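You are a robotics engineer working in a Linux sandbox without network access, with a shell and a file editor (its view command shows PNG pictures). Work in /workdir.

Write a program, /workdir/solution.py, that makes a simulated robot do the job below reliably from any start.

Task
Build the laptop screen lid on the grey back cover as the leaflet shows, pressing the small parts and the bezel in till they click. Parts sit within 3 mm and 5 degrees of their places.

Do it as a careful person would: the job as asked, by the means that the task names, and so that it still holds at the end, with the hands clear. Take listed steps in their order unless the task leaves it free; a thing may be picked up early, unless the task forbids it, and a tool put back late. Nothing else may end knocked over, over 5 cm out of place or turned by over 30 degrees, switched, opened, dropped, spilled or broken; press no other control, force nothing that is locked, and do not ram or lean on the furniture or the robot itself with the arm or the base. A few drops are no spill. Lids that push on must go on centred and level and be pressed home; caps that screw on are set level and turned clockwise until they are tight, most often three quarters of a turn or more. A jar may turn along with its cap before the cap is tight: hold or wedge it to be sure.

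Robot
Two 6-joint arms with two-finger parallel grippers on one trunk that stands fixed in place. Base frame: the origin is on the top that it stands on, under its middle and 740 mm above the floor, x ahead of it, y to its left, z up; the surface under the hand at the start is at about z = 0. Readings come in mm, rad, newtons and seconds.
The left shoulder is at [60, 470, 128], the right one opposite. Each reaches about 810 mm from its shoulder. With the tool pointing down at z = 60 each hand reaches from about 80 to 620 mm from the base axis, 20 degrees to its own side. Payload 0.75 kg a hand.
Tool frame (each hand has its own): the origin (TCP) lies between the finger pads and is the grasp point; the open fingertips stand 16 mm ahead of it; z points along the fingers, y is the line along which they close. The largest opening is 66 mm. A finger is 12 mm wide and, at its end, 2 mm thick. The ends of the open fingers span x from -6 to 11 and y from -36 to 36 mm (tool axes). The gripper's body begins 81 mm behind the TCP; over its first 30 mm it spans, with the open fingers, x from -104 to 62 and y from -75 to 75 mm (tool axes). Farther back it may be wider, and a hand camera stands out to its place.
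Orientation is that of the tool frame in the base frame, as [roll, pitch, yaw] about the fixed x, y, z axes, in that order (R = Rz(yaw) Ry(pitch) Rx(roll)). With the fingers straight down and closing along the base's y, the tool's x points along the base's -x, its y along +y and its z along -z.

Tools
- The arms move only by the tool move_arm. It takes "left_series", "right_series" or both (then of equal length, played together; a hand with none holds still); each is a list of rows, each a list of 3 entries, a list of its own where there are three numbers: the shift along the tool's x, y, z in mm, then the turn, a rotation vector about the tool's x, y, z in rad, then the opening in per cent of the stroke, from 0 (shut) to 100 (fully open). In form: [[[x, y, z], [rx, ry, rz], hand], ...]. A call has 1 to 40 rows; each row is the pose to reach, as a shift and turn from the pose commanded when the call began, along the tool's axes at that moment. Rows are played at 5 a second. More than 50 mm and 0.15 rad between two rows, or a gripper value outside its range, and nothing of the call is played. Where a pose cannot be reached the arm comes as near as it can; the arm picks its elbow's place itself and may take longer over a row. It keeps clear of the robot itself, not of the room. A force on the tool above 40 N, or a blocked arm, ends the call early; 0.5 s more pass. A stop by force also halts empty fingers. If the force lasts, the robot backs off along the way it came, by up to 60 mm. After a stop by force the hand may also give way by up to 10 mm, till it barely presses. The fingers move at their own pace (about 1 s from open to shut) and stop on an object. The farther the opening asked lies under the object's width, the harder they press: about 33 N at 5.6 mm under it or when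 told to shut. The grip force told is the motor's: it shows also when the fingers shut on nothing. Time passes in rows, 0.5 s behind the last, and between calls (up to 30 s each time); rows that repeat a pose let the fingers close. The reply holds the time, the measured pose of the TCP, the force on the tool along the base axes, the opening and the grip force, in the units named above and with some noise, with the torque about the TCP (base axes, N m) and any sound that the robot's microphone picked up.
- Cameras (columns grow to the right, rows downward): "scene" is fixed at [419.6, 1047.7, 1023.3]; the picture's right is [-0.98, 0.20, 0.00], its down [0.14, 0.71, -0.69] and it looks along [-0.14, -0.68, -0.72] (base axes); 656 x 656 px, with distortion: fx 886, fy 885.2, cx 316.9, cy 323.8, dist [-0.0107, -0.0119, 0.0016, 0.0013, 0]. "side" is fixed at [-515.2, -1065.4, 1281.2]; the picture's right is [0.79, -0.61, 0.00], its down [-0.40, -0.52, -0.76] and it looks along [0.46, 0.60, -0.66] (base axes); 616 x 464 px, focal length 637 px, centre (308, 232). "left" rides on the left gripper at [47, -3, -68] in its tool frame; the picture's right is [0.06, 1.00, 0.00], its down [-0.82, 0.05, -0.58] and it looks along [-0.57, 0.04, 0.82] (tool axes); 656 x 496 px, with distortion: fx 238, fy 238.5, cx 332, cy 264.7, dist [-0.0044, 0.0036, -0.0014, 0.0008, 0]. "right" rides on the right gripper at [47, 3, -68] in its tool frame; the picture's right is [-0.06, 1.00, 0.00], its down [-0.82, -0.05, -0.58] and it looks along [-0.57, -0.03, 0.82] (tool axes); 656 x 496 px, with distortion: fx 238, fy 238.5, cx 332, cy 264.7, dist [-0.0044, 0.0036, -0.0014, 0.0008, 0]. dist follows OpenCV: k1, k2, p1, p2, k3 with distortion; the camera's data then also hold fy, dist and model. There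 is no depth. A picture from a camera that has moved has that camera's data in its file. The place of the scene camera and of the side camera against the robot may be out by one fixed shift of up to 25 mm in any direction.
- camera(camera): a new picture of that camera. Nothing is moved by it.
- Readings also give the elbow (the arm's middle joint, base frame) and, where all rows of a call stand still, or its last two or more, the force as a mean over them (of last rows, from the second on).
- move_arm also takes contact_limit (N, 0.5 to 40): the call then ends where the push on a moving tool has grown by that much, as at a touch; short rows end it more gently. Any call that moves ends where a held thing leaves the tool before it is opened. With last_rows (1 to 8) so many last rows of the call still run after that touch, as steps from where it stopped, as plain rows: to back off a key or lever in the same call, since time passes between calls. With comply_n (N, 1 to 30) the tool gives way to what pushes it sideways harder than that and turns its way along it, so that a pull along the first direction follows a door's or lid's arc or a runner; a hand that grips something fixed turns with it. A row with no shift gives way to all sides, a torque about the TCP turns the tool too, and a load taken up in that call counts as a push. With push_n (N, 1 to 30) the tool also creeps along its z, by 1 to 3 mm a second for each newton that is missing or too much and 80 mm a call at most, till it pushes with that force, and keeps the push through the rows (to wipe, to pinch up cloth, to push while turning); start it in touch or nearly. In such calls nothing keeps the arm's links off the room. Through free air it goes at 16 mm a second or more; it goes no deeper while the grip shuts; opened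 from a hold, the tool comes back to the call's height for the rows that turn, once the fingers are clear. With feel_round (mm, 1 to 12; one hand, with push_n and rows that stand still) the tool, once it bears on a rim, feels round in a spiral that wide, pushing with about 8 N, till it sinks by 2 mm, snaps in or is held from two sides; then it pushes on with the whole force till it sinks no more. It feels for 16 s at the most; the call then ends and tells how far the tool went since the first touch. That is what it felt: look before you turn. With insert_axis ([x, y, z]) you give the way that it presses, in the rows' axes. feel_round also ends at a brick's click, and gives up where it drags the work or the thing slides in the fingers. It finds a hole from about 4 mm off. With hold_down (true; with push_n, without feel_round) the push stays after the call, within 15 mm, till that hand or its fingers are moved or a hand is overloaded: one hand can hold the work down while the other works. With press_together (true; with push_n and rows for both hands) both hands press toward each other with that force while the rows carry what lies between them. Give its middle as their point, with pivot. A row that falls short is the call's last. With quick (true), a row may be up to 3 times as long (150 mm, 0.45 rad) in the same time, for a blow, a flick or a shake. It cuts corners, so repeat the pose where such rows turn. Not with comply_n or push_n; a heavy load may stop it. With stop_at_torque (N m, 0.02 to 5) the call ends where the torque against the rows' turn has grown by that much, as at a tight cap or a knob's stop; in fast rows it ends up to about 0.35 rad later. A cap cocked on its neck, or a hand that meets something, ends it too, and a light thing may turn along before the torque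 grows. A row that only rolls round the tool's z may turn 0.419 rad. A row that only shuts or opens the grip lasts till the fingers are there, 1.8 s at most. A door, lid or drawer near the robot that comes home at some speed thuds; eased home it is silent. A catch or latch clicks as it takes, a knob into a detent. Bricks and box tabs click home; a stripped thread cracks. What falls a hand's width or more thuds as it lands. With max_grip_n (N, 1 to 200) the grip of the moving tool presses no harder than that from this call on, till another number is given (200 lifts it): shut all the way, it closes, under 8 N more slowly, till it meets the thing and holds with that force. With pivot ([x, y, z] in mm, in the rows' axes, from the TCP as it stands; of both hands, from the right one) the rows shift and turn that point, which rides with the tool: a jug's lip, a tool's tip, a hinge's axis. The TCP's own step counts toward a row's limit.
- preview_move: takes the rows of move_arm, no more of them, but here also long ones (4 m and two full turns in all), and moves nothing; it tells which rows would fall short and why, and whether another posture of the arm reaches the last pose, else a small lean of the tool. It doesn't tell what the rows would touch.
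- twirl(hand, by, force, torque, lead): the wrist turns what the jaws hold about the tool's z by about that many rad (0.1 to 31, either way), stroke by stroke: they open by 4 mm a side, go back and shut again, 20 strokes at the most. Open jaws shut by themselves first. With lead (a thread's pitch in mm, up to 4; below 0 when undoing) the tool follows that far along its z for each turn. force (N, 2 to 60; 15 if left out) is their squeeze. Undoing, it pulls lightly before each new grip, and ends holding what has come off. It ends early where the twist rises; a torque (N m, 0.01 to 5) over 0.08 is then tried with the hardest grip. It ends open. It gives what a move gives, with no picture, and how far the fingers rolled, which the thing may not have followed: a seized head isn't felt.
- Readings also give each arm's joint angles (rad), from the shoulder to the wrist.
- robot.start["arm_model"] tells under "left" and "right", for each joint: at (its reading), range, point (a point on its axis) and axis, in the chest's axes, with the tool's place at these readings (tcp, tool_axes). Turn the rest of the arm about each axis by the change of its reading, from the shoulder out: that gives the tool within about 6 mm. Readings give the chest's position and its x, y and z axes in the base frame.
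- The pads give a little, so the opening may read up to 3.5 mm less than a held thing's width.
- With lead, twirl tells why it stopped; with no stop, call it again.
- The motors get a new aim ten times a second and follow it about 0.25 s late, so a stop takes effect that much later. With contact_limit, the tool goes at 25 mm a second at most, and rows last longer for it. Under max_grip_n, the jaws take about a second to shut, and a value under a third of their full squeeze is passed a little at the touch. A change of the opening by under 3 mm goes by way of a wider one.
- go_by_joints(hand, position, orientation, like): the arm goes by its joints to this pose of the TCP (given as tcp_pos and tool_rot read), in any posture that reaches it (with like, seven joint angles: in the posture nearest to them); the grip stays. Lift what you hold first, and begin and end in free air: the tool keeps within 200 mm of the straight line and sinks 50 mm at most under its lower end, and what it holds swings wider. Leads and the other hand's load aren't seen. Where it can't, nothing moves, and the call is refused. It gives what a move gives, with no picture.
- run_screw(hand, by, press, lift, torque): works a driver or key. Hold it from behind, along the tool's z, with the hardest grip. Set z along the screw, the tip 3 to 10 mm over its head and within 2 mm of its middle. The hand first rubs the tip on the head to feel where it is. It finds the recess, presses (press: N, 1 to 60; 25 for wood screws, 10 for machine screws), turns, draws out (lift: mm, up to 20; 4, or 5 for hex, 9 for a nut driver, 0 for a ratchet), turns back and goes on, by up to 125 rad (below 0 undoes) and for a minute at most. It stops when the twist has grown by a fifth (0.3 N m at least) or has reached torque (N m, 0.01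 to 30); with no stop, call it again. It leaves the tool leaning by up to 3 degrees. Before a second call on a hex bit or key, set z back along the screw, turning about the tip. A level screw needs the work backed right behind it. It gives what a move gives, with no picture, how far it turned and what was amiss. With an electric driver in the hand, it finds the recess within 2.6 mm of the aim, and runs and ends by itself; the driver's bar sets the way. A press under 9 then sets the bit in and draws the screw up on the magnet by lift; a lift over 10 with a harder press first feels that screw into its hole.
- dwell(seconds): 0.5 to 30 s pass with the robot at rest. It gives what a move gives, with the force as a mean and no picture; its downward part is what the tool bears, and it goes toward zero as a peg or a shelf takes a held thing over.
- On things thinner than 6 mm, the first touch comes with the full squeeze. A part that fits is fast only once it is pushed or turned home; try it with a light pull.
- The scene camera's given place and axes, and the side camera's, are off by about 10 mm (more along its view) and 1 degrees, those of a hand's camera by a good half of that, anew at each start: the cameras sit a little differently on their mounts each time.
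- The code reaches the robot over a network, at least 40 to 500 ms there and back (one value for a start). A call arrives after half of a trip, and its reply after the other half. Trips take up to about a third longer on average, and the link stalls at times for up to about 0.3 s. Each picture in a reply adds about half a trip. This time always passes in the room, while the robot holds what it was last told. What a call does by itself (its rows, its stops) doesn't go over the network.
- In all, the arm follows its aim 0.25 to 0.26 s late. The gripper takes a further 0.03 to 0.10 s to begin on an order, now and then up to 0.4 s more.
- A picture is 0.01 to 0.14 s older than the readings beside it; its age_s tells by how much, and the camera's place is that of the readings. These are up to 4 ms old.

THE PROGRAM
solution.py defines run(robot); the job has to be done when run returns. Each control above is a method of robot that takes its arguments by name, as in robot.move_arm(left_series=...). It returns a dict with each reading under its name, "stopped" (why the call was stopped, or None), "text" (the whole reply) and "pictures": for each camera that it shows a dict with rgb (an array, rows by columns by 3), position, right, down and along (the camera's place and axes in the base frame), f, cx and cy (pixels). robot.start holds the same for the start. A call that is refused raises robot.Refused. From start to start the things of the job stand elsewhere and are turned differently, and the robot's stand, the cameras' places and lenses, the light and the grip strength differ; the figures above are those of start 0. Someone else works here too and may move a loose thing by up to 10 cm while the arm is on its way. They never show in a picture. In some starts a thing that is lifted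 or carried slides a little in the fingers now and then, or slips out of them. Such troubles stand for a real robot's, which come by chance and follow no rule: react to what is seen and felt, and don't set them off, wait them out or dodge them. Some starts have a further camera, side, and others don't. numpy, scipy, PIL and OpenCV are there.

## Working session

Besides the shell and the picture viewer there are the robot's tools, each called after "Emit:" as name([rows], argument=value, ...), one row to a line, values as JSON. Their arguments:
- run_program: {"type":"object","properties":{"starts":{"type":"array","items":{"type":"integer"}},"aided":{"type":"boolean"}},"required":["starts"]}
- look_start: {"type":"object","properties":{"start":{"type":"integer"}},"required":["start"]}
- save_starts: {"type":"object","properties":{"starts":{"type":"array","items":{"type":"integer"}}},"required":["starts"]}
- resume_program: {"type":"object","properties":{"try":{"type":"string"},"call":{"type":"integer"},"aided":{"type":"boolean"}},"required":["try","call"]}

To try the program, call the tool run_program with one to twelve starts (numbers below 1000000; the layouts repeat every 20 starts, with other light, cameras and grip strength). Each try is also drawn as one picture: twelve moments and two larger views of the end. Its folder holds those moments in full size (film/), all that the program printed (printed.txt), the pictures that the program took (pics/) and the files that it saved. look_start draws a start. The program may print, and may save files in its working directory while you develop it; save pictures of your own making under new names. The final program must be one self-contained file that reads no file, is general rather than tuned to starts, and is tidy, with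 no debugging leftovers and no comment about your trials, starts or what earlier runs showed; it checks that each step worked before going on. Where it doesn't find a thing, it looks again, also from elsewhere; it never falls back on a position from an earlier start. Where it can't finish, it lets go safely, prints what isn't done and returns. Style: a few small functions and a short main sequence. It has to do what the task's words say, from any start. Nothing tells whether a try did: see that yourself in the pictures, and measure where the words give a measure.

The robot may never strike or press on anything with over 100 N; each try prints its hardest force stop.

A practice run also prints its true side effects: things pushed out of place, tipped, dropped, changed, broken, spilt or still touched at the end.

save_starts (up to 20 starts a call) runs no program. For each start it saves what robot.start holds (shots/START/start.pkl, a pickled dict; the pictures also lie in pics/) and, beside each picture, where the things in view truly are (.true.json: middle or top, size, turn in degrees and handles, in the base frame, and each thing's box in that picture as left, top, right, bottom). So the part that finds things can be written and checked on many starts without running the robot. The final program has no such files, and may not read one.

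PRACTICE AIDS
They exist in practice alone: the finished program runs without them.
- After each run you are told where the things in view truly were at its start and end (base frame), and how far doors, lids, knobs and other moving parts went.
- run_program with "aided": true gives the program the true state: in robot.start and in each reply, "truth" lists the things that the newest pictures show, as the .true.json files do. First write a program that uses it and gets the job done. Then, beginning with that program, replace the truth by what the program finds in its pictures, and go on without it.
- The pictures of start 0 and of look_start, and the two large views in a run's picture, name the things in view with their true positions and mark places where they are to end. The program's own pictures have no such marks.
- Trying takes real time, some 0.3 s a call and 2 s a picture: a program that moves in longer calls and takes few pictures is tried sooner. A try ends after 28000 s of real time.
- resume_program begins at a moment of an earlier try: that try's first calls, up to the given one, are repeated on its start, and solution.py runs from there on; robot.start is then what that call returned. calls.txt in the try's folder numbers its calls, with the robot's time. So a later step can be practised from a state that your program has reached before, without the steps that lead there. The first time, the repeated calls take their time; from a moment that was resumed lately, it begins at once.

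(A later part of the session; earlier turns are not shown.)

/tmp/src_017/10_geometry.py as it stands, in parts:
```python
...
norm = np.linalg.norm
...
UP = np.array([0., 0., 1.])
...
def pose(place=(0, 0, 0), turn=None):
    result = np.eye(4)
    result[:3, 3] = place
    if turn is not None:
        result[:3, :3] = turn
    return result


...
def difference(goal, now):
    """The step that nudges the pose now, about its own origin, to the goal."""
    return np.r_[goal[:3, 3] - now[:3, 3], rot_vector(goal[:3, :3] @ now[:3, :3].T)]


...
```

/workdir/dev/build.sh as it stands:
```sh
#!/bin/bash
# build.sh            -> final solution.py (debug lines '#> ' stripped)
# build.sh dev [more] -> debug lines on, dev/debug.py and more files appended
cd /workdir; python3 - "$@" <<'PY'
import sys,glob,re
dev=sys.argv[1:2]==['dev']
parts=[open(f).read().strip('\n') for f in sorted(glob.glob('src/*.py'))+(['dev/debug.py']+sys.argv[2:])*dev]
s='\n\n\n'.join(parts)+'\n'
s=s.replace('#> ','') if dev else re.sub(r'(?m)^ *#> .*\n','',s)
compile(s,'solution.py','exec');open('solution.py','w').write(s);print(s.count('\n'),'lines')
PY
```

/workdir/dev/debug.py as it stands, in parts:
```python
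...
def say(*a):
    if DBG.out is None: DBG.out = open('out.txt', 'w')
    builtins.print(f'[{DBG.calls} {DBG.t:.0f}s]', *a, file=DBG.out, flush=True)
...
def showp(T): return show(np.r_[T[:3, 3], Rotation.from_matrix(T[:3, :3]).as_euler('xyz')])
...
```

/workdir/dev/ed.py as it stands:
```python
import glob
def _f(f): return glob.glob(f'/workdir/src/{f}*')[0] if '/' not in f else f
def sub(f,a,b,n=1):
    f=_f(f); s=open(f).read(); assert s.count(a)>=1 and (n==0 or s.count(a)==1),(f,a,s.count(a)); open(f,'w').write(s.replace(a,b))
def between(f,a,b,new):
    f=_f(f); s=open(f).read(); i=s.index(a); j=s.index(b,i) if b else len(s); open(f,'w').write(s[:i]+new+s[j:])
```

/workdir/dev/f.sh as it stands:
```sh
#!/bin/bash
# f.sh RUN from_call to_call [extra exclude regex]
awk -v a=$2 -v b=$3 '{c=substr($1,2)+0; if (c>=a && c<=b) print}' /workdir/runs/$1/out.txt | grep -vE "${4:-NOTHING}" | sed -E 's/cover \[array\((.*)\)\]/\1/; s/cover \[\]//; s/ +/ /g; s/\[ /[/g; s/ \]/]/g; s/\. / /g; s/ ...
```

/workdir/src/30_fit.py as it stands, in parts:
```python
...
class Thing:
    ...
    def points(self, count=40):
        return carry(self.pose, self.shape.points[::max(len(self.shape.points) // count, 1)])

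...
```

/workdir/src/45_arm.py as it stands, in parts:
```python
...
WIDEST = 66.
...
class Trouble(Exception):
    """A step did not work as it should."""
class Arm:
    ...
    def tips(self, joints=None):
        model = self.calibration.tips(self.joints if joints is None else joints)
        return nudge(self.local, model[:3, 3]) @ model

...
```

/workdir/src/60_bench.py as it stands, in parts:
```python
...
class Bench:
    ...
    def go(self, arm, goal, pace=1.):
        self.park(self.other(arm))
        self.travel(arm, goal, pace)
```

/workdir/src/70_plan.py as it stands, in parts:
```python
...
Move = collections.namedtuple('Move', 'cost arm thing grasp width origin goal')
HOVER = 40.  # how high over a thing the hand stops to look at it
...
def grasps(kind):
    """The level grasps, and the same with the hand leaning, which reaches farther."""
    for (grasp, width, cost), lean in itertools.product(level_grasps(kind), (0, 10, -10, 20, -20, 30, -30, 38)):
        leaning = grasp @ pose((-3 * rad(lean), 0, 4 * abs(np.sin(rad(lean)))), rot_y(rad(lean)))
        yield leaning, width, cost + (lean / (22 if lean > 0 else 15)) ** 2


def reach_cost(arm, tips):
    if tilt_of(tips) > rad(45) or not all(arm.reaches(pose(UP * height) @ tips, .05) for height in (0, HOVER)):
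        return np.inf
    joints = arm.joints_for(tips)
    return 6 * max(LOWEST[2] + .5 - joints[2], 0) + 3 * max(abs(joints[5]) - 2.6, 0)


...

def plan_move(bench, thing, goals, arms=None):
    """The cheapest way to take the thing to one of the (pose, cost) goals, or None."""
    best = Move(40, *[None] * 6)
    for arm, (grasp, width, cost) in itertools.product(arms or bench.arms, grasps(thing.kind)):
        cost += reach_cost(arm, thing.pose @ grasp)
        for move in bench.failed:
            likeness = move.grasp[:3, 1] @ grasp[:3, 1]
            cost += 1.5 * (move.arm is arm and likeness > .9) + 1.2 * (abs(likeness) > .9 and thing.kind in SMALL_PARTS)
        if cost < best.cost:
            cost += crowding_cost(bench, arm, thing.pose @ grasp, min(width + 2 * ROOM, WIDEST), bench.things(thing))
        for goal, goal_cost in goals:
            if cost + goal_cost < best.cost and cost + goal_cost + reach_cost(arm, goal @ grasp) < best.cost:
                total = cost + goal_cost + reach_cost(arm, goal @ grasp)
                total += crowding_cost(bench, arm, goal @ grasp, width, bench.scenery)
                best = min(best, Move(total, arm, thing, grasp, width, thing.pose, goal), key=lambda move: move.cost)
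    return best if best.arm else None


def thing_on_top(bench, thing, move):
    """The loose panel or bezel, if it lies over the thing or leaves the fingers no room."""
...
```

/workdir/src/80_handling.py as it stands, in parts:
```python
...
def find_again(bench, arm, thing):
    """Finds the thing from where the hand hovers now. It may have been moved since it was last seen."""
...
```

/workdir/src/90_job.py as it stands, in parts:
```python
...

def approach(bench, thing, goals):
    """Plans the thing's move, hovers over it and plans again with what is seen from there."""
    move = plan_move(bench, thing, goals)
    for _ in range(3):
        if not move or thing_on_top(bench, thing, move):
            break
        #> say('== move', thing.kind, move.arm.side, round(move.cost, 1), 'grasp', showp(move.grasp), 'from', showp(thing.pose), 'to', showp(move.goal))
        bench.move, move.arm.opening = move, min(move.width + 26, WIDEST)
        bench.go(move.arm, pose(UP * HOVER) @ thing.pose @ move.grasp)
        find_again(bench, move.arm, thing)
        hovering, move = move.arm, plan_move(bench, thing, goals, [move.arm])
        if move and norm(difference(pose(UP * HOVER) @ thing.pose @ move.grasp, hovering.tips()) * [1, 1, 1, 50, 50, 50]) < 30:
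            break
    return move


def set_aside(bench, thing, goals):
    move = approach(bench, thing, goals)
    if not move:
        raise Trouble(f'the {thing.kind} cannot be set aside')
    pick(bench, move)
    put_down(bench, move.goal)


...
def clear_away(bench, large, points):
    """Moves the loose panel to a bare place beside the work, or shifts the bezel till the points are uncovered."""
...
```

```bash
cd /workdir && python3 - <<'E'
import sys; sys.path.insert(0,'dev')
from ed import *
between('90',"def approach","def set_aside",'''def approach(bench, thing, goals):
    """Plans the thing's move, hovers over it and plans again with what is seen from there."""
    move = plan_move(bench, thing, goals)
    for _ in range(4):
        if not move or thing_on_top(bench, thing, move):
            return move
        #> say('== move', thing.kind, move.arm.side, round(move.cost, 1), 'grasp', showp(move.grasp), 'from', showp(thing.pose), 'to', showp(move.goal))
        bench.move, move.arm.opening = move, min(move.width + 26, WIDEST)
        bench.go(move.arm, pose(UP * HOVER) @ thing.pose @ move.grasp)
        find_again(bench, move.arm, thing)
        move = plan_move(bench, thing, goals, move.arm)
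        if move and hovers_over(move.arm, thing.pose @ move.grasp):
            return move
    raise Trouble(f'the hand did not get over the {thing.kind}')


''')
sub('70','''def plan_move(bench, thing, goals, arms=None):
    """The cheapest way to take the thing to one of the (pose, cost) goals, or None."""
    best = Move(40, *[None] * 6)
    for arm, (grasp, width, cost) in itertools.product(arms or bench.arms, grasps(thing.kind)):
        cost += reach_cost(arm, thing.pose @ grasp)
''','''def hovers_over(arm, tips):
    return norm(difference(pose(UP * HOVER) @ tips, arm.tips()) * [1, 1, 1, 50, 50, 50]) < 22


def plan_move(bench, thing, goals, hovering=None):
    """The cheapest way to take the thing to one of the (pose, cost) goals, or None. An arm that hovers there keeps the job."""
    best = Move(40, *[None] * 6)
    for arm, (grasp, width, cost) in itertools.product([hovering] if hovering else bench.arms, grasps(thing.kind)):
        cost += reach_cost(arm, thing.pose @ grasp) + (arm is hovering and not hovers_over(arm, thing.pose @ grasp))
''')
sub('90','''    move = approach(bench, thing, goals)
    if not move:
''','''    move = approach(bench, thing, goals)
    if not move or thing_on_top(bench, thing, move):
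''')
E
grep -n "plan_move" src/*.py; ./dev/build.sh dev; cat src/00_head.py src/10_geometry.py src/25_view.py src/42_room.py
```

```text
src/70_plan.py:51:def plan_move(bench, thing, goals, hovering=None):
src/80_handling.py:221:    move = plan_move(bench, thing, [(goal, 0)])
src/90_job.py:10:    move = plan_move(bench, thing, goals)
src/90_job.py:18:        move = plan_move(bench, thing, goals, move.arm)
1968 lines
"""Builds the laptop screen lid on the grey back cover, in the order of the leaflet.

Everything is measured with the hand cameras, by laying box models of the things on the edges in the
pictures. Lengths are in mm, angles in rad and poses are 4 x 4 matrices. Each thing has its own frame
with z = 0 at its underside, turned as it lies in the finished lid: x away from the robot, y to the left.
"""
import collections
import functools
import itertools
import re

import cv2
import numpy as np
from scipy.spatial.distance import cdist
from scipy.spatial.transform import Rotation
# ---------------------------------------------------------------- geometry

inv = np.linalg.inv
norm = np.linalg.norm
rad = np.radians
UP = np.array([0., 0., 1.])


def rot(vector):
    return cv2.Rodrigues(np.array(vector, float))[0]


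def rot_vector(matrix):
    return Rotation.from_matrix(matrix[:3, :3]).as_rotvec()


def rot_x(angle):
    return rot([angle, 0, 0])


def rot_y(angle):
    return rot([0, angle, 0])


def rot_z(angle):
    return rot([0, 0, angle])


def pose(place=(0, 0, 0), turn=None):
    result = np.eye(4)
    result[:3, 3] = place
    if turn is not None:
        result[:3, :3] = turn
    return result


def flat(x, y, z, yaw=0.):
    return pose((x, y, z), rot_z(yaw))


def carry(frame, points):
    return np.asarray(points, float) @ frame[:3, :3].T + frame[:3, 3]


def nudge(step, pivot):
    """The motion that turns by step[3:] about the pivot and shifts by step[:3]."""
    turn = rot(step[3:])
    return pose(pivot + step[:3] - turn @ pivot, turn)


def difference(goal, now):
    """The step that nudges the pose now, about its own origin, to the goal."""
    return np.r_[goal[:3, 3] - now[:3, 3], rot_vector(goal[:3, :3] @ now[:3, :3].T)]


def yaw_of(frame):
    return np.arctan2(frame[1, 0] - frame[0, 1], frame[0, 0] + frame[1, 1])


def tilt_of(frame):
    return np.arccos(np.clip(frame[2, 2], -1, 1))


def wrap(angle, period=2 * np.pi):
    return (angle + period / 2) % period - period / 2


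def spread_of(across, up, tilt, yaw):
    """The covariance of a pose that may be off by so much."""
    return np.diag(np.square([across, across, up, tilt, tilt, yaw]))
# ---------------------------------------------------------------- pictures

class View:
    """A picture, the pose of its camera and a mask of the pixels that the fingers leave free."""

    def __init__(self, picture, camera):
        self.rgb, self.camera = picture['rgb'], camera
        self.focal = np.array([picture['f'], picture.get('fy', picture['f'])], float)
        self.centre = np.array([picture['cx'], picture['cy']], float)
        self.distortion = np.array(picture.get('dist', np.zeros(5)), float)
        self.smooth = cv2.GaussianBlur(self.rgb.astype('f4'), (0, 0), .7)
        self.grain = 1.2 * np.median(norm(self.smooth[::5, 2::4] - self.smooth[::5, :-2:4], axis=2))
        self.free = np.zeros(self.rgb.shape[:2], 'u1')
        self.free[3:-3, 3:-3] = 1

    def project(self, points):
        seen = (points - self.camera[:3, 3]) @ self.camera[:3, :3]
        x, y = (np.clip(seen[..., axis] / np.maximum(seen[..., 2], 1e-3), -4, 4) for axis in (0, 1))
        k1, k2, p1, p2, k3 = self.distortion
        r = np.minimum(x * x + y * y, 4)
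        bulge = 1 + r * (k1 + r * (k2 + r * k3)) + 2 * (p1 * y + p2 * x)
        return np.stack([x * bulge + p2 * r, y * bulge + p1 * r], -1) * self.focal + self.centre

    def rays(self, pixels):
        if not len(pixels):
            return np.zeros((0, 3))
        plain = cv2.undistortPoints(((pixels - self.centre) / self.focal)[:, None], np.eye(3), self.distortion)
        return np.c_[plain[:, 0], np.ones(len(plain))] @ self.camera[:3, :3].T

    def shows(self, points):
        pixels = np.clip(self.project(points).round().astype(int), 0, np.array(self.free.shape[::-1]) - 1)
        return self.free[pixels[..., 1], pixels[..., 0]] > 0

    def edge_normals(self, points, along):
        """Where edge points show, the direction across the edge there and the pixels to the next point."""
        pixels = self.project(points)
        tangents = self.project(points + along) - pixels
        lengths = norm(tangents, axis=1) + 1e-9
        return pixels, np.c_[tangents[:, 1], -tangents[:, 0]] / lengths[:, None], lengths

    def edge_slopes(self, points, normals):
        """How many pixels each point moves across its edge for a mm along the three axes."""
        seen = (points - self.camera[:3, 3]) @ self.camera[:3, :3]
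        slopes = np.c_[normals, -(normals * seen[:, :2]).sum(1) / seen[:, 2]] * (self.focal[0] / seen[:, 2:])
        return slopes @ self.camera[:3, :3].T
# ---------------------------------------------------------------- the room that the robot takes up

def rod(start, end, radius):
    """Balls (x, y, z, radius) along a line."""
    count = int(norm(np.subtract(end, start)) / radius) + 2
    return np.c_[np.linspace(start, end, count), np.full(count, radius)]


def carry_balls(frame, balls):
    return np.c_[carry(frame, balls[:, :3]), balls[:, 3]]


@functools.lru_cache(None)
def finger_balls(opening):
    """Balls that fill the fingers, in the tips' frame."""
    balls = []
    for z, s in itertools.product((.9, 3, 6, 10, 15, 22, 31, 43), BOTH):
        radius = .75 + .16 * z
        balls += [(x, s * (opening / 2 + .1 * z + radius), z, radius)
                  for x in np.linspace(radius - 5 - .2 * z, 5 + .37 * z - radius, 5)]
    return np.array(balls)


HAND_BALLS = np.vstack([rod((x, -58, 114), (x, 58, 114), 20) for x in (-18, 18)] + [
    rod((2, -40, 68), (2, 40, 68), 24), rod((-52, 0, 98), (-45, 0, 125), 25), rod((45, 0, 124), (82, 0, 124), 28),
    rod((45, 0, 142), (70, 0, 142), 26), rod((0, 0, 160), (0, 0, 216), 45)])
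MAST_BALLS = np.vstack([rod((0, 0, 0), (0, 0, 65), 50), rod((0, 0, 90), (-220, 0, 520), 25)])


def link_balls(shoulder, joints):
    """Balls that fill the forearm and the upper arm."""
    places = joint_frames(shoulder, joints)[1]
    return np.vstack([rod((places[1] + places[2]) / 2, places[2], 42), rod(places[2], places[3], 36)])


def base_balls(shoulder):
    foot = shoulder * [1, 1, 0]
    rim = [[*(foot + rot_z(angle) @ [95, 0, 0]), 25] for angle in np.arange(0, 6.28, .26)]
    return np.vstack([rod(foot, shoulder - 20 * UP, 75), rod(foot, foot - [150, 0, 0], 68), rim])


def gap_to_bodies(balls, bodies):
    """The least distance from the balls to the (shape, pose) bodies."""
    return min([(shape.distances(carry(inv(frame), balls[:, :3])) - balls[:, 3]).min() for shape, frame in bodies],
               default=np.inf)


def gap_to_balls(balls, others):
    return (cdist(balls[:, :3], others[:, :3]) - balls[:, 3:] - others[:, 3]).min()
```

```bash
cd /workdir && python3 - <<'E'
import sys; sys.path.insert(0,'dev')
from ed import *
sub('90','''    move = approach(bench, thing, goals)
    if not move or thing_on_top(bench, thing, move):
''','''    """Takes the thing to one of the (pose, cost) goals on the bench, or else moves what lies on it."""
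    move = approach(bench, thing, goals)
    large = thing_on_top(bench, thing, move)
    if large:
        return clear_away(bench, large, [thing.points()])
    if not move:
''')
E
./dev/build.sh dev
```

```text
1972 lines
```

Emit:
run_program(starts=[87,89,90,92,93,95,96,99,100,101,103,117], aided=true)

```text
start 87: the program ran to its end; ended at 977 s after 499 calls; force stops 0; side effects: none; picture: runs/024_start87/film.png
truly, at the start (base frame, mm): new display panel middle [319.0, -16.0, 25.0], turned -19.0 degrees; left lid hinge middle [518.0, 50.0, 5.0], turned -180.0 degrees; hinge cap middle [432.0, 149.0, 4.0], turned 154.0 degrees; copper aerial middle [382.0, 161.0, 3.0], turned 156.0 degrees; white wire clip middle [544.0, 232.0, 3.0], turned 124.0 degrees; right lid hinge middle [518.0, -150.0, 5.0], turned 0.0 degrees; hinge cap middle [251.0, -279.0, 4.0], turned -151.0 degrees; copper aerial middle [340.0, -255.0, 3.0], turned -74.0 degrees; white wire clip middle [332.0, -356.0, 3.0], turned 18.0 degrees; green webcam board middle [239.0, 148.0, 3.0], turned -14.0 degrees; pink microphone middle [334.0, -471.0, 3.0], turned 24.0 degrees; gold lid catch middle [406.0, -279.0, 3.0], turned -148.0 degrees; new black bezel middle [378.0, -415.0, 17.0], turned 0.0 degrees; red bumper middle [390.0, -400.0, 4.0], turned -38.0 degrees; grey back cover middle [363.0, -50.0, 11.0], turned -90.0 degrees; screen lid leaflet middle [649.0, -50.0, 133.0], turned -90.0 degrees
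truly, at the end (base frame, mm): new display panel middle [367.0, -50.0, 23.0], turned -90.0 degrees; left lid hinge middle [309.0, 66.0, 14.0], turned -90.0 degrees; hinge cap middle [253.0, 62.0, 16.0], turned 90.0 degrees; copper aerial middle [455.0, 35.0, 12.0], turned -90.0 degrees; white wire clip middle [274.0, -105.0, 12.0], turned 90.0 degrees; right lid hinge middle [309.0, -166.0, 14.0], turned -90.0 degrees; hinge cap middle [253.0, -162.0, 16.0], turned 90.0 degrees; copper aerial middle [455.0, -135.0, 12.0], turned -90.0 degrees; white wire clip middle [275.0, 5.0, 12.0], turned -90.0 degrees; green webcam board middle [455.0, -50.0, 12.0], turned 90.0 degrees; pink microphone middle [455.0, -4.0, 12.0], turned 89.0 degrees; gold lid catch middle [455.0, -96.0, 12.0], turned 90.0 degrees; new black bezel middle [364.0, -50.0, 14.0], turned -90.0 degrees; red bumper middle [453.0, 76.0, 18.0], turned -90.0 degrees; red bumper middle [454.0, -176.0, 18.0], turned -90.0 degrees; thumb nut middle [388.0, 682.0, 63.0], turned -90.0 degrees
the webcam is not where it was seen

start 89: the program ran to its end; ended at 1205 s after 694 calls; force stops 2, the hardest at 42 N; side effects: none; picture: runs/024_start89/film.png
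truly, at the start (base frame, mm): new display panel middle [235.0, 320.0, 21.0], turned -5.0 degrees; left lid hinge middle [518.0, 100.0, 5.0], turned -180.0 degrees; hinge cap middle [188.0, -125.0, 4.0], turned -58.0 degrees; copper aerial middle [491.0, 257.0, 3.0], turned -73.0 degrees; white wire clip middle [408.0, 277.0, 3.0], turned 135.0 degrees; right lid hinge middle [281.0, -189.0, 5.0], turned -90.0 degrees; hinge cap middle [204.0, 31.0, 4.0], turned 168.0 degrees; copper aerial middle [518.0, -322.0, 3.0], turned 67.0 degrees; white wire clip middle [515.0, -236.0, 3.0], turned 88.0 degrees; green webcam board middle [192.0, 136.0, 3.0], turned 17.0 degrees; pink microphone middle [155.0, -169.0, 3.0], turned 89.0 degrees; gold lid catch middle [423.0, -192.0, 3.0], turned -79.0 degrees; new black bezel middle [342.0, -389.0, 14.0], turned 1.0 degrees; red bumper middle [200.0, -56.0, 4.0], turned 165.0 degrees; red bumper middle [441.0, -300.0, 4.0], turned -60.0 degrees; grey back cover middle [363.0, 0.0, 11.0], turned -90.0 degrees
truly, at the end (base frame, mm): new display panel middle [366.0, 0.0, 23.0], turned -90.0 degrees; left lid hinge middle [308.0, 115.0, 14.0], turned -90.0 degrees; hinge cap middle [253.0, -113.0, 16.0], turned -90.0 degrees; copper aerial middle [454.0, 85.0, 12.0], turned -89.0 degrees; right lid hinge middle [309.0, -116.0, 14.0], turned -90.0 degrees; hinge cap middle [252.0, 111.0, 16.0], turned 90.0 degrees; copper aerial middle [455.0, -85.0, 12.0], turned -90.0 degrees; white wire clip middle [275.0, -56.0, 12.0], turned 91.0 degrees; green webcam board middle [454.0, 0.0, 12.0], turned -90.0 degrees; new black bezel middle [363.0, 0.0, 14.0], turned -90.0 degrees; red bumper middle [452.0, 126.0, 18.0], turned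 91.0 degrees; red bumper middle [454.0, -126.0, 18.0], turned 90.0 degrees; thumb nut middle [388.0, 732.0, 63.0], turned -90.0 degrees; red brace middle [388.0, 800.0, 52.0], turned -90.0 degrees; drive caddy middle [388.0, 800.0, 43.0], turned -90.0 degrees; blue air duct middle [411.0, 800.0, 27.0], turned -90.0 degrees
the fingers did not get down beside the bumper
the fingers did not get down beside the bumper
the right arm was stopped: stopped in row 3 (right hand): the force on the tool passed its limit at 42 N (the readings are from after the stop); the commanded pose is now the measured one
the fingers did not get down beside the bumper
the right arm was stopped: stopped in row 3 (right hand): the force on the tool passed its limit at 40 N (the readings are from after the stop); the commanded pose is now the measured one

start 90: the program ran to its end; ended at 1202 s after 561 calls; force stops 0; side effects: none; picture: runs/024_start90/film.png
truly, at the start (base frame, mm): new display panel middle [321.0, 162.0, 26.0], turned 127.0 degrees; left lid hinge middle [518.0, 150.0, 5.0], turned -180.0 degrees; hinge cap middle [169.0, 69.0, 4.0], turned 61.0 degrees; copper aerial middle [156.0, 181.0, 3.0], turned 165.0 degrees; white wire clip middle [528.0, 368.0, 3.0], turned 163.0 degrees; right lid hinge middle [518.0, -50.0, 5.0], turned 0.0 degrees; hinge cap middle [146.0, 7.0, 4.0], turned -10.0 degrees; copper aerial middle [416.0, -272.0, 3.0], turned 137.0 degrees; white wire clip middle [211.0, 88.0, 3.0], turned -135.0 degrees; green webcam board middle [188.0, 282.0, 3.0], turned 178.0 degrees; pink microphone middle [296.0, -145.0, 3.0], turned -104.0 degrees; gold lid catch middle [206.0, -129.0, 3.0], turned -169.0 degrees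; new black bezel middle [378.0, -315.0, 17.0], turned 0.0 degrees; red bumper middle [83.0, 91.0, 4.0], turned -104.0 degrees; red bumper middle [180.0, -98.0, 4.0], turned -66.0 degrees; grey back cover middle [363.0, 50.0, 11.0], turned -90.0 degrees
truly, at the end (base frame, mm): new display panel middle [366.0, 50.0, 23.0], turned -90.0 degrees; left lid hinge middle [308.0, 165.0, 14.0], turned -90.0 degrees; hinge cap middle [253.0, -63.0, 16.0], turned -90.0 degrees; copper aerial middle [454.0, 135.0, 12.0], turned 91.0 degrees; right lid hinge middle [309.0, -66.0, 14.0], turned -90.0 degrees; hinge cap middle [252.0, 161.0, 16.0], turned -90.0 degrees; copper aerial middle [455.0, -35.0, 12.0], turned -90.0 degrees; green webcam board middle [455.0, 50.0, 12.0], turned 90.0 degrees; new black bezel middle [363.0, 50.0, 14.0], turned -90.0 degrees; red bumper middle [452.0, 176.0, 18.0], turned 90.0 degrees; red bumper middle [454.0, -76.0, 18.0], turned 90.0 degrees; thumb nut middle [388.0, 782.0, 63.0], turned -90.0 degrees; red brace middle [388.0, 850.0, 52.0], turned -90.0 degrees; drive caddy middle [388.0, 850.0, 43.0], turned -90.0 degrees; blue air duct middle [411.0, 850.0, 27.0], turned -90.0 degrees; open computer case middle [388.0, 850.0, 32.0], turned -90.0 degrees
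the bezel could not be lined up
the bezel is not where it was seen

start 92: the program ran to its end; ended at 1748 s after 788 calls; force stops 0; side effects: none; picture: runs/024_start92/film.png
truly, at the start (base frame, mm): new display panel middle [321.0, 421.0, 24.0], turned 140.0 degrees; left lid hinge middle [141.0, 69.0, 5.0], turned -152.0 degrees; hinge cap middle [393.0, 225.0, 4.0], turned -178.0 degrees; copper aerial middle [295.0, 210.0, 3.0], turned 111.0 degrees; white wire clip middle [389.0, 327.0, 3.0], turned -139.0 degrees; right lid hinge middle [518.0, -100.0, 5.0], turned 0.0 degrees; hinge cap middle [404.0, -288.0, 4.0], turned 80.0 degrees; copper aerial middle [147.0, -87.0, 3.0], turned -112.0 degrees; white wire clip middle [193.0, -69.0, 3.0], turned -25.0 degrees; green webcam board middle [533.0, 273.0, 3.0], turned -100.0 degrees; pink microphone middle [355.0, -296.0, 3.0], turned -18.0 degrees; gold lid catch middle [315.0, -231.0, 3.0], turned 161.0 degrees; new black bezel middle [378.0, -365.0, 17.0], turned 0.0 degrees; red bumper middle [245.0, 178.0, 4.0], turned -149.0 degrees; red bumper middle [346.0, -219.0, 4.0], turned 40.0 degrees; grey back cover middle [363.0, 0.0, 11.0], turned -90.0 degrees
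truly, at the end (base frame, mm): new display panel middle [366.0, 0.0, 23.0], turned -90.0 degrees; left lid hinge middle [309.0, 116.0, 14.0], turned -90.0 degrees; hinge cap middle [253.0, 113.0, 16.0], turned 90.0 degrees; copper aerial middle [455.0, 85.0, 12.0], turned 90.0 degrees; right lid hinge middle [308.0, -115.0, 14.0], turned -90.0 degrees; hinge cap middle [252.0, -112.0, 16.0], turned -90.0 degrees; copper aerial middle [454.0, -85.0, 12.0], turned 90.0 degrees; white wire clip middle [275.0, 55.0, 12.0], turned 90.0 degrees; pink microphone middle [455.0, 46.0, 12.0], turned 90.0 degrees; new black bezel middle [363.0, 0.0, 14.0], turned -90.0 degrees; red bumper middle [454.0, 126.0, 18.0], turned 90.0 degrees; red bumper middle [453.0, -126.0, 18.0], turned -90.0 degrees; thumb nut middle [388.0, 732.0, 63.0], turned -90.0 degrees; red brace middle [388.0, 800.0, 52.0], turned -90.0 degrees; drive caddy middle [388.0, 800.0, 43.0], turned -90.0 degrees; blue air duct middle [410.0, 800.0, 27.0], turned -90.0 degrees
the clip is not where it was seen
the clip is not in the fingers as it should be
the panel is not where it was seen
the panel is not where it was seen
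the panel is not where it was seen

start 93: the program ran to its end; ended at 1152 s after 625 calls; force stops 0; side effects: none; picture: runs/024_start93/film.png
truly, at the start (base frame, mm): new display panel middle [326.0, -20.0, 25.0], turned 43.0 degrees; left lid hinge middle [468.0, 50.0, 5.0], turned -180.0 degrees; hinge cap middle [490.0, 319.0, 4.0], turned 136.0 degrees; copper aerial middle [323.0, 175.0, 3.0], turned 149.0 degrees; white wire clip middle [366.0, 244.0, 3.0], turned -83.0 degrees; right lid hinge middle [468.0, -150.0, 5.0], turned 0.0 degrees; hinge cap middle [278.0, -263.0, 4.0], turned -62.0 degrees; copper aerial middle [522.0, -313.0, 3.0], turned 117.0 degrees; white wire clip middle [418.0, -237.0, 3.0], turned -156.0 degrees; green webcam board middle [423.0, 182.0, 3.0], turned -176.0 degrees; pink microphone middle [137.0, -145.0, 3.0], turned -177.0 degrees; gold lid catch middle [338.0, -440.0, 3.0], turned -89.0 degrees; new black bezel middle [327.0, -423.0, 17.0], turned 0.0 degrees; red bumper middle [83.0, 22.0, 4.0], turned 94.0 degrees; red bumper middle [435.0, -279.0, 4.0], turned 168.0 degrees; grey back cover middle [313.0, -50.0, 11.0], turned -90.0 degrees
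truly, at the end (base frame, mm): new display panel middle [316.0, -51.0, 23.0], turned -90.0 degrees; left lid hinge middle [259.0, 64.0, 14.0], turned -91.0 degrees; hinge cap middle [203.0, -163.0, 16.0], turned 90.0 degrees; copper aerial middle [405.0, 34.0, 12.0], turned 90.0 degrees; right lid hinge middle [259.0, -166.0, 14.0], turned -89.0 degrees; hinge cap middle [203.0, 62.0, 17.0], turned -90.0 degrees; green webcam board middle [405.0, -51.0, 12.0], turned 90.0 degrees; new black bezel middle [314.0, -51.0, 14.0], turned -90.0 degrees; red bumper middle [404.0, 75.0, 18.0], turned -90.0 degrees; red bumper middle [403.0, -177.0, 18.0], turned 90.0 degrees; thumb nut middle [338.0, 682.0, 63.0], turned -90.0 degrees; red brace middle [338.0, 750.0, 52.0], turned -90.0 degrees; drive caddy middle [338.0, 750.0, 43.0], turned -90.0 degrees; blue air duct middle [361.0, 750.0, 27.0], turned -90.0 degrees; open computer case middle [338.0, 750.0, 32.0], turned -90.0 degrees; thumb nut middle [338.0, 818.0, 63.0], turned -90.0 degrees
the cap is not where it was seen
the cap does not sit in its seat

start 95: the program ran to its end; ended at 1449 s after 669 calls; force stops 0; side effects: none; picture: runs/024_start95/film.png
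truly, at the start (base frame, mm): new display panel middle [247.0, 241.0, 23.0], turned -125.0 degrees; left lid hinge middle [518.0, 1.0, 5.0], turned -180.0 degrees; hinge cap middle [278.0, 122.0, 4.0], turned -90.0 degrees; copper aerial middle [417.0, 152.0, 3.0], turned 85.0 degrees; white wire clip middle [483.0, 100.0, 3.0], turned 42.0 degrees; right lid hinge middle [581.0, -386.0, 5.0], turned 87.0 degrees; hinge cap middle [133.0, -115.0, 4.0], turned 161.0 degrees; copper aerial middle [489.0, -466.0, 3.0], turned 63.0 degrees; white wire clip middle [385.0, -291.0, 3.0], turned 12.0 degrees; green webcam board middle [122.0, 167.0, 3.0], turned -104.0 degrees; pink microphone middle [373.0, -541.0, 3.0], turned -68.0 degrees; gold lid catch middle [109.0, -214.0, 3.0], turned 101.0 degrees; new black bezel middle [378.0, -478.0, 14.0], turned -1.0 degrees; red bumper middle [343.0, -420.0, 4.0], turned -59.0 degrees; grey back cover middle [363.0, -100.0, 11.0], turned -90.0 degrees; screen lid leaflet middle [649.0, -100.0, 133.0], turned -90.0 degrees
truly, at the end (base frame, mm): new display panel middle [367.0, -100.0, 23.0], turned -90.0 degrees; left lid hinge middle [308.0, 15.0, 14.0], turned -90.0 degrees; hinge cap middle [253.0, -213.0, 16.0], turned -90.0 degrees; copper aerial middle [454.0, -15.0, 12.0], turned -87.0 degrees; right lid hinge middle [309.0, -216.0, 14.0], turned -89.0 degrees; hinge cap middle [252.0, 11.0, 16.0], turned 90.0 degrees; copper aerial middle [455.0, -185.0, 12.0], turned -89.0 degrees; new black bezel middle [363.0, -100.0, 14.0], turned -90.0 degrees; red bumper middle [453.0, 26.0, 18.0], turned 90.0 degrees; red bumper middle [454.0, -226.0, 18.0], turned -90.0 degrees; thumb nut middle [388.0, 632.0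, 63.0], turned -90.0 degrees; red brace middle [388.0, 700.0, 52.0], turned -90.0 degrees; drive caddy middle [388.0, 700.0, 43.0], turned -90.0 degrees; blue air duct middle [411.0, 700.0, 27.0], turned -90.0 degrees; open computer case middle [388.0, 700.0, 32.0], turned -90.0 degrees; thumb nut middle [388.0, 768.0, 63.0], turned -90.0 degrees
the aerial is not where it was seen
the right arm was stopped: stopped in row 16 (right hand): the held thing left the tool; the commanded pose is now the measured one
the right arm was stopped: stopped in row 24 (right hand): the held thing left the tool; the commanded pose is now the measured one
the right arm was stopped: stopped in row 8 (right hand): the held thing left the tool; the commanded pose is now the measured one

start 96: the program ran to its end; ended at 1058 s after 552 calls; force stops 0; side effects: none; picture: runs/024_start96/film.png
truly, at the start (base frame, mm): new display panel middle [178.0, 244.0, 22.0], turned -129.0 degrees; left lid hinge middle [333.0, 388.0, 5.0], turned 35.0 degrees; hinge cap middle [66.0, 145.0, 4.0], turned 160.0 degrees; copper aerial middle [466.0, 171.0, 3.0], turned 179.0 degrees; white wire clip middle [156.0, 130.0, 3.0], turned 133.0 degrees; right lid hinge middle [468.0, -50.0, 5.0], turned 0.0 degrees; hinge cap middle [327.0, -247.0, 4.0], turned 137.0 degrees; copper aerial middle [50.0, -158.0, 3.0], turned -153.0 degrees; white wire clip middle [384.0, -159.0, 3.0], turned 84.0 degrees; green webcam board middle [453.0, 255.0, 3.0], turned -157.0 degrees; pink microphone middle [355.0, -197.0, 3.0], turned -79.0 degrees; gold lid catch middle [313.0, -158.0, 3.0], turned -71.0 degrees; new black bezel middle [328.0, -315.0, 17.0], turned 0.0 degrees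; red bumper middle [52.0, 46.0, 4.0], turned -165.0 degrees; grey back cover middle [313.0, 50.0, 11.0], turned -90.0 degrees; screen lid leaflet middle [599.0, 50.0, 133.0], turned -90.0 degrees
truly, at the end (base frame, mm): new display panel middle [317.0, 50.0, 23.0], turned -90.0 degrees; left lid hinge middle [259.0, 165.0, 14.0], turned -90.0 degrees; hinge cap middle [203.0, 162.0, 16.0], turned 90.0 degrees; copper aerial middle [405.0, 135.0, 12.0], turned 91.0 degrees; right lid hinge middle [259.0, -66.0, 14.0], turned -90.0 degrees; hinge cap middle [203.0, -63.0, 16.0], turned 90.0 degrees; copper aerial middle [405.0, -35.0, 12.0], turned -90.0 degrees; green webcam board middle [405.0, 50.0, 12.0], turned 90.0 degrees; new black bezel middle [314.0, 50.0, 14.0], turned -90.0 degrees; red bumper middle [404.0, -76.0, 18.0], turned 91.0 degrees; red bumper middle [403.0, 176.0, 18.0], turned 90.0 degrees; thumb nut middle [338.0, 782.0, 63.0], turned -90.0 degrees; red brace middle [338.0, 850.0, 52.0], turned -90.0 degrees; drive caddy middle [338.0, 850.0, 43.0], turned -90.0 degrees; blue air duct middle [360.0, 850.0, 27.0], turned -90.0 degrees; open computer case middle [338.0, 850.0, 32.0], turned -90.0 degrees
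the webcam is not where it was seen
the bezel is not where it was seen

start 99: the program ran to its end; ended at 1251 s after 593 calls; force stops 0; side effects: none; picture: runs/024_start99/film.png
truly, at the start (base frame, mm): new display panel middle [242.0, 154.0, 23.0], turned -45.0 degrees; left lid hinge middle [518.0, 151.0, 5.0], turned -180.0 degrees; hinge cap middle [146.0, 89.0, 4.0], turned -69.0 degrees; copper aerial middle [209.0, 36.0, 3.0], turned -15.0 degrees; white wire clip middle [206.0, -108.0, 3.0], turned -171.0 degrees; right lid hinge middle [517.0, -58.0, 5.0], turned 1.0 degrees; hinge cap middle [343.0, -358.0, 4.0], turned -109.0 degrees; copper aerial middle [279.0, -176.0, 3.0], turned -169.0 degrees; white wire clip middle [402.0, -168.0, 3.0], turned -89.0 degrees; green webcam board middle [310.0, 298.0, 3.0], turned -129.0 degrees; pink microphone middle [233.0, -217.0, 3.0], turned 18.0 degrees; gold lid catch middle [329.0, -258.0, 3.0], turned -147.0 degrees; new black bezel middle [378.0, -315.0, 17.0], turned 0.0 degrees; red bumper middle [572.0, -211.0, 4.0], turned -46.0 degrees; grey back cover middle [363.0, 50.0, 11.0], turned -90.0 degrees; screen lid leaflet middle [649.0, 50.0, 133.0], turned -90.0 degrees
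truly, at the end (base frame, mm): new display panel middle [366.0, 50.0, 23.0], turned -90.0 degrees; left lid hinge middle [309.0, 166.0, 14.0], turned -90.0 degrees; hinge cap middle [253.0, 163.0, 16.0], turned -90.0 degrees; copper aerial middle [455.0, 136.0, 12.0], turned -90.0 degrees; right lid hinge middle [309.0, -65.0, 14.0], turned -90.0 degrees; hinge cap middle [253.0, -61.0, 16.0], turned 90.0 degrees; copper aerial middle [455.0, -34.0, 12.0], turned -90.0 degrees; white wire clip middle [275.0, -4.0, 12.0], turned -90.0 degrees; green webcam board middle [455.0, 51.0, 12.0], turned 90.0 degrees; new black bezel middle [364.0, 51.0, 14.0], turned -90.0 degrees; red bumper middle [453.0, 177.0, 18.0], turned 90.0 degrees; red bumper middle [454.0, -75.0, 18.0], turned -90.0 degrees; thumb nut middle [388.0, 782.0, 63.0], turned -90.0 degrees; red brace middle [388.0, 850.0, 52.0], turned -90.0 degrees; drive caddy middle [388.0, 850.0, 43.0], turned -90.0 degrees; blue air duct middle [410.0, 850.0, 27.0], turned -90.0 degrees
the aerial is no longer between the fingers

start 100: the program ran to its end; ended at 1222 s after 572 calls; force stops 0; side effects: none; picture: runs/024_start100/film.png
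truly, at the start (base frame, mm): new display panel middle [352.0, 73.0, 25.0], turned 7.0 degrees; left lid hinge middle [387.0, 324.0, 5.0], turned -4.0 degrees; hinge cap middle [130.0, 186.0, 4.0], turned -77.0 degrees; copper aerial middle [143.0, 117.0, 3.0], turned 63.0 degrees; white wire clip middle [258.0, -132.0, 3.0], turned -44.0 degrees; right lid hinge middle [518.0, -50.0, 5.0], turned 0.0 degrees; hinge cap middle [353.0, -167.0, 4.0], turned -88.0 degrees; copper aerial middle [169.0, -87.0, 3.0], turned -110.0 degrees; white wire clip middle [227.0, 137.0, 3.0], turned 168.0 degrees; green webcam board middle [363.0, 474.0, 3.0], turned 136.0 degrees; pink microphone middle [162.0, -187.0, 3.0], turned -168.0 degrees; gold lid catch middle [213.0, -172.0, 3.0], turned 37.0 degrees; new black bezel middle [375.0, -306.0, 17.0], turned 1.0 degrees; red bumper middle [141.0, 331.0, 4.0], turned -64.0 degrees; red bumper middle [489.0, -171.0, 4.0], turned -65.0 degrees; grey back cover middle [363.0, 50.0, 11.0], turned -90.0 degrees
truly, at the end (base frame, mm): new display panel middle [366.0, 51.0, 23.0], turned -90.0 degrees; left lid hinge middle [308.0, 166.0, 14.0], turned -90.0 degrees; hinge cap middle [252.0, 163.0, 16.0], turned -90.0 degrees; copper aerial middle [454.0, 136.0, 12.0], turned -90.0 degrees; white wire clip middle [273.0, -4.0, 12.0], turned -90.0 degrees; right lid hinge middle [308.0, -65.0, 14.0], turned -89.0 degrees; hinge cap middle [252.0, -62.0, 16.0], turned -90.0 degrees; copper aerial middle [454.0, -34.0, 12.0], turned 89.0 degrees; white wire clip middle [274.0, 106.0, 12.0], turned 90.0 degrees; green webcam board middle [454.0, 51.0, 12.0], turned 90.0 degrees; pink microphone middle [454.0, 97.0, 12.0],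 turned -90.0 degrees; gold lid catch middle [454.0, 5.0, 12.0], turned 90.0 degrees; new black bezel middle [363.0, 51.0, 14.0], turned -90.0 degrees; red bumper middle [453.0, 176.0, 18.0], turned -90.0 degrees; red bumper middle [452.0, -76.0, 18.0], turned 90.0 degrees; drive caddy middle [388.0, 850.0, 43.0], turned -90.0 degrees
the aerial is no longer between the fingers
the right arm was stopped: stopped in row 39 (right hand): the held thing left the tool; the commanded pose is now the measured one

start 101: the program ran to its end; ended at 1084 s after 599 calls; force stops 0; side effects: none; picture: runs/024_start101/film.png
truly, at the start (base frame, mm): new display panel middle [312.0, 199.0, 26.0], turned 103.0 degrees; left lid hinge middle [518.0, 50.0, 5.0], turned -180.0 degrees; hinge cap middle [90.0, 27.0, 4.0], turned -48.0 degrees; copper aerial middle [182.0, -109.0, 3.0], turned -94.0 degrees; white wire clip middle [201.0, -33.0, 3.0], turned 65.0 degrees; right lid hinge middle [396.0, -497.0, 5.0], turned -178.0 degrees; hinge cap middle [109.0, -194.0, 4.0], turned 139.0 degrees; copper aerial middle [524.0, -282.0, 3.0], turned -80.0 degrees; white wire clip middle [142.0, 61.0, 3.0], turned -39.0 degrees; green webcam board middle [486.0, 215.0, 3.0], turned 42.0 degrees; pink microphone middle [150.0, -342.0, 3.0], turned 122.0 degrees; gold lid catch middle [195.0, -198.0, 3.0], turned -16.0 degrees; new black bezel middle [378.0, -415.0, 17.0], turned 0.0 degrees; red bumper middle [393.0, 425.0, 4.0], turned 2.0 degrees; red bumper middle [423.0, -386.0, 4.0], turned 148.0 degrees; grey back cover middle [363.0, -50.0, 11.0], turned -90.0 degrees
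truly, at the end (base frame, mm): new display panel middle [365.0, -50.0, 23.0], turned -90.0 degrees; left lid hinge middle [308.0, 66.0, 14.0], turned -90.0 degrees; hinge cap middle [252.0, 62.0, 16.0], turned -90.0 degrees; copper aerial middle [454.0, -135.0, 12.0], turned -90.0 degrees; white wire clip middle [273.0, -105.0, 12.0], turned 90.0 degrees; right lid hinge middle [308.0, -166.0, 14.0], turned -90.0 degrees; hinge cap middle [252.0, -162.0, 16.0], turned 90.0 degrees; copper aerial middle [454.0, 35.0, 12.0], turned -90.0 degrees; white wire clip middle [273.0, 5.0, 12.0], turned 90.0 degrees; green webcam board middle [454.0, -50.0, 12.0], turned -90.0 degrees; pink microphone middle [454.0, -4.0, 12.0], turned -90.0 degrees; gold lid catch middle [454.0, -96.0, 12.0], turned 90.0 degrees; new black bezel middle [362.0, -50.0, 14.0], turned -90.0 degrees; red bumper middle [452.0, 76.0, 18.0], turned 90.0 degrees; red bumper middle [453.0, -176.0, 18.0], turned 90.0 degrees; drive caddy middle [388.0, 750.0, 43.0], turned -90.0 degrees
the right arm was stopped: stopped in row 28 (right hand): the held thing left the tool; the commanded pose is now the measured one
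the right arm was stopped: stopped in row 25 (right hand): the held thing left the tool; the commanded pose is now the measured one
the bezel is not where it was seen

start 103: the program ran to its end; ended at 1217 s after 578 calls; force stops 0; side effects: none; picture: runs/024_start103/film.png
truly, at the start (base frame, mm): new display panel middle [152.0, 114.0, 15.0], turned -85.0 degrees; left lid hinge middle [518.0, 0.0, 5.0], turned -180.0 degrees; hinge cap middle [456.0, 103.0, 4.0], turned 6.0 degrees; copper aerial middle [288.0, 143.0, 3.0], turned 151.0 degrees; white wire clip middle [332.0, 112.0, 3.0], turned 129.0 degrees; right lid hinge middle [518.0, -200.0, 5.0], turned 0.0 degrees; hinge cap middle [188.0, -98.0, 4.0], turned -7.0 degrees; copper aerial middle [385.0, -459.0, 3.0], turned -127.0 degrees; white wire clip middle [516.0, -307.0, 3.0], turned -41.0 degrees; pink microphone middle [284.0, -307.0, 3.0], turned 148.0 degrees; gold lid catch middle [188.0, -285.0, 3.0], turned 40.0 degrees; new black bezel middle [378.0, -465.0, 17.0], turned 0.0 degrees; red bumper middle [375.0, 114.0, 4.0], turned -65.0 degrees; red bumper middle [149.0, -168.0, 4.0], turned 156.0 degrees; grey back cover middle [363.0, -100.0, 11.0], turned -90.0 degrees; screen lid leaflet middle [649.0, -100.0, 133.0], turned -90.0 degrees
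truly, at the end (base frame, mm): new display panel middle [367.0, -101.0, 23.0], turned -90.0 degrees; left lid hinge middle [309.0, 15.0, 14.0], turned -90.0 degrees; hinge cap middle [253.0, -213.0, 16.0], turned -90.0 degrees; copper aerial middle [455.0, -15.0, 12.0], turned 90.0 degrees; white wire clip middle [274.0, -156.0, 12.0], turned -90.0 degrees; right lid hinge middle [309.0, -216.0, 14.0], turned -90.0 degrees; hinge cap middle [253.0, 11.0, 16.0], turned -90.0 degrees; copper aerial middle [455.0, -185.0, 12.0], turned 90.0 degrees; white wire clip middle [274.0, -46.0, 12.0], turned -90.0 degrees; pink microphone middle [455.0, -54.0, 12.0], turned -90.0 degrees; gold lid catch middle [455.0, -146.0, 12.0], turned -90.0 degrees; new black bezel middle [363.0, -101.0, 14.0], turned -90.0 degrees; red bumper middle [453.0, 26.0, 18.0], turned 90.0 degrees; red bumper middle [454.0, -226.0, 18.0], turned 90.0 degrees; grey back cover middle [363.0, -101.0, 11.0], turned -90.0 degrees

start 117: the program ran to its end; ended at 1580 s after 781 calls; force stops 1, the hardest at 41 N; side effects: none; picture: runs/024_start117/film.png
truly, at the start (base frame, mm): new display panel middle [321.0, 230.0, 26.0], turned -156.0 degrees; left lid hinge middle [468.0, 151.0, 5.0], turned -180.0 degrees; hinge cap middle [277.0, 472.0, 4.0], turned -49.0 degrees; copper aerial middle [118.0, -16.0, 3.0], turned 132.0 degrees; white wire clip middle [132.0, 37.0, 3.0], turned 114.0 degrees; right lid hinge middle [544.0, -263.0, 5.0], turned -102.0 degrees; hinge cap middle [312.0, -405.0, 4.0], turned -1.0 degrees; copper aerial middle [302.0, -158.0, 3.0], turned -10.0 degrees; white wire clip middle [459.0, -114.0, 3.0], turned -145.0 degrees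; green webcam board middle [361.0, 321.0, 3.0], turned -82.0 degrees; pink microphone middle [81.0, -72.0, 3.0], turned 148.0 degrees; gold lid catch middle [166.0, 11.0, 3.0], turned -148.0 degrees; new black bezel middle [328.0, -315.0, 17.0], turned 0.0 degrees; red bumper middle [137.0, 107.0, 4.0], turned 35.0 degrees; red bumper middle [163.0, -32.0, 4.0], turned 3.0 degrees; grey back cover middle [313.0, 50.0, 11.0], turned -90.0 degrees
truly, at the end (base frame, mm): new display panel middle [316.0, 50.0, 23.0], turned -90.0 degrees; left lid hinge middle [259.0, 166.0, 14.0], turned -90.0 degrees; hinge cap middle [203.0, 162.0, 16.0], turned -90.0 degrees; copper aerial middle [405.0, 135.0, 12.0], turned 90.0 degrees; white wire clip middle [225.0, 105.0, 12.0], turned 90.0 degrees; right lid hinge middle [259.0, -66.0, 14.0], turned -90.0 degrees; hinge cap middle [203.0, -62.0, 16.0], turned -90.0 degrees; copper aerial middle [405.0, -35.0, 12.0], turned 90.0 degrees; new black bezel middle [314.0, 50.0, 14.0], turned -90.0 degrees; red bumper middle [403.0, -76.0, 18.0], turned -90.0 degrees; red bumper middle [404.0, 176.0, 18.0], turned -91.0 degrees; thumb nut middle [338.0, 782.0, 63.0], turned -90.0 degrees; red brace middle [338.0, 850.0, 52.0], turned -90.0 degrees; drive caddy middle [338.0, 850.0, 43.0], turned -90.0 degrees; blue air duct middle [360.0, 850.0, 27.0], turned -90.0 degrees; open computer case middle [338.0, 850.0, 32.0], turned -90.0 degrees
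the fingers did not get down beside the left hinge
the left arm was stopped: stopped in row 3 (left hand): the force on the tool passed its limit at 41 N (the readings are from after the stop); the commanded pose is now the measured one
the fingers did not get down beside the left hinge
the left hinge is not where it was seen
the panel is not where it was seen
the panel is no longer between the fingers
the left hinge is not where it was seen
the left hinge is not where it was seen
the microphone did not click
the microphone did not click
the webcam is not where it was seen
the bezel does not sit in its seat
```

```bash
cd /workdir; grep -n "PRINT\|===== bum" runs/024_start89/out.txt | cut -c1-60 | tr '\n' ';'; echo; a=$(grep "PRINT" runs/024_start89/out.txt | head -1| sed 's/\[//; s/ .*//'); dev/f.sh 024_start89 $((a-18)) $((a+75)) "fix|see panel|see bezel|travel|TEXT" | cut -c1-190
```

```text
603:[445 795s] ===== bumper;635:[472 847s] ===== bumper;664:[525 931s] PRINT the fingers did not get down beside the;672:[542 952s] PRINT the fingers did not get down beside the;681:[552 968s] PRINT the right arm was stopped: stopped in r;688:[570 993s] PRINT the fingers did not get down beside the;697:[580 1009s] PRINT the right arm was stopped: stopped in ;
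[509] loose [493, 495, 497] bumper 77,-300 3.0~1; long bar -70,-367 4.2; long bar 100,-368 2.9; long bar 25,498 1.4; short bar 100,345 2.1; short bar -70,347 1.9
[509] == move bumper right 4.8 grasp [-0 -1.6 5.8 0 30 90] from [427.2 -304 -0 0 0 22.1] to [448.9 -131 14 0 0 177.1]
[511] loose [511] bumper 77,-299 3.1~1; long bar -70,-367 4.2; long bar 99,-350 2.9; long bar 25,498 1.4; short bar 100,345 2.1; short bar -70,347 1.9
[511] see bumper 511 0.90/28 [-0 0 -0 0 -0 1.1] [77 -299.3 -0.1 -0 -0 28.8]
[516] see bumper 516 0.83/34 [-0.1 -0 -0 -0 0 1] [76.9 -299.3 -0.1 -0 -0 29.8]
[522] at grasp [-1.3 -0.2 -5.5 0 0.9 0] bias [-1.1 14.4 3.6 6 -9.9 -2.9]
[525] PRINT the fingers did not get down beside the bumper
[526] == move bumper right 9.9 grasp [-0 -1.6 5.8 0 30 90] from [427.2 -303.4 -0.1 -0 -0 26.9] to [448.9 -131 14 0 0 177.1]
[528] loose [528] bumper 77,-299 3.3~1; long bar -70,-367 4.2; long bar 99,-350 2.9; long bar 25,498 1.4; short bar 100,345 2.1; short bar -70,347 1.9
[528] see bumper 528 0.88/29 [-0 -0 -0 0 -0 1] [77.1 -299.3 -0.1 0 -0 29.2]
[533] see bumper 533 0.68/25 [0.2 0.3 -0 0 -0 1.3] [77.2 -299 -0.1 0 -0.1 30.4]
[539] at grasp [0.5 -0.3 2.1 0.2 -0.5 0.2] bias [-2.7 5.2 2.9 -2.9 -2.9 -0.1]
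[542] PRINT the fingers did not get down beside the bumper
[543] == move bumper right 12.2 grasp [1 0 5.2 0 -20 0] from [427.5 -303.2 -0.1 0 -0.1 27.6] to [448.9 -131 14 0 0 -2.9]
[545] loose [545] bumper 78,-300 3.3~0; long bar -70,-367 4.2; long bar 99,-350 2.9; long bar 25,498 1.4; short bar 100,345 2.1; short bar -70,347 1.9
[545] see bumper 545 0.80/31 [0 -0 -0 0 -0 -1.2] [77.6 -299.9 -0.2 0 -0.1 31.5]
[550] see bumper 550 0.67/26 [-1 -0.1 -0.1 0 -0 0.2] [76.6 -300.1 -0.3 0 -0.1 31.7]
[552] PRINT the right arm was stopped: stopped in row 3 (right hand): the force on the tool passed its limit at 42 N 
[554] == move bumper right 10.8 grasp [0 -0.5 4.5 0 -10 -90] from [426.8 -304.2 -0.3 0 -0.1 28.8] to [448.9 -131 14 0 0 -2.9]
[556] loose [556] bumper 77,-299 3.3~1; long bar -70,-367 4.2; long bar 99,-350 2.9; long bar 25,498 1.4; short bar 100,345 2.1; short bar -70,347 1.9
[556] see bumper 556 0.86/33 [0 -0 -0 -0 0 0.6] [77.1 -299.4 -0.2 -0 0 28.8]
[561] see bumper 561 0.61/25 [-0.1 0.4 -0 0 0 -0.6] [77 -299 -0.2 -0 0 28.2]
[567] at grasp [0.3 -0.9 -2.6 0.2 0.3 0.1] bias [-2.5 9.3 1.5 -2.3 -6.6 -1.5]
[570] PRINT the fingers did not get down beside the bumper
[571] == move bumper right 13.1 grasp [1 0 5.2 0 -20 0] from [427.2 -303.2 -0.2 -0 0 25.3] to [448.9 -131 14 0 0 -2.9]
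[573] loose [573] bumper 76,-300 3.3~2; long bar -70,-367 4.2; long bar 99,-350 2.9; long bar 25,498 1.4; short bar 100,345 2.1; short bar -70,347 1.9
[573] see bumper 573 0.76/30 [0 0 -0 0 -0 1] [76.4 -300.3 -0.4 -0 -0.1 28.2]
[578] see bumper 578 0.71/32 [1.3 0 -0 0 -0 0.7] [77.7 -300.2 -0.4 -0 -0.1 28.9]
[580] PRINT the right arm was stopped: stopped in row 3 (right hand): the force on the tool passed its limit at 40 N 
```

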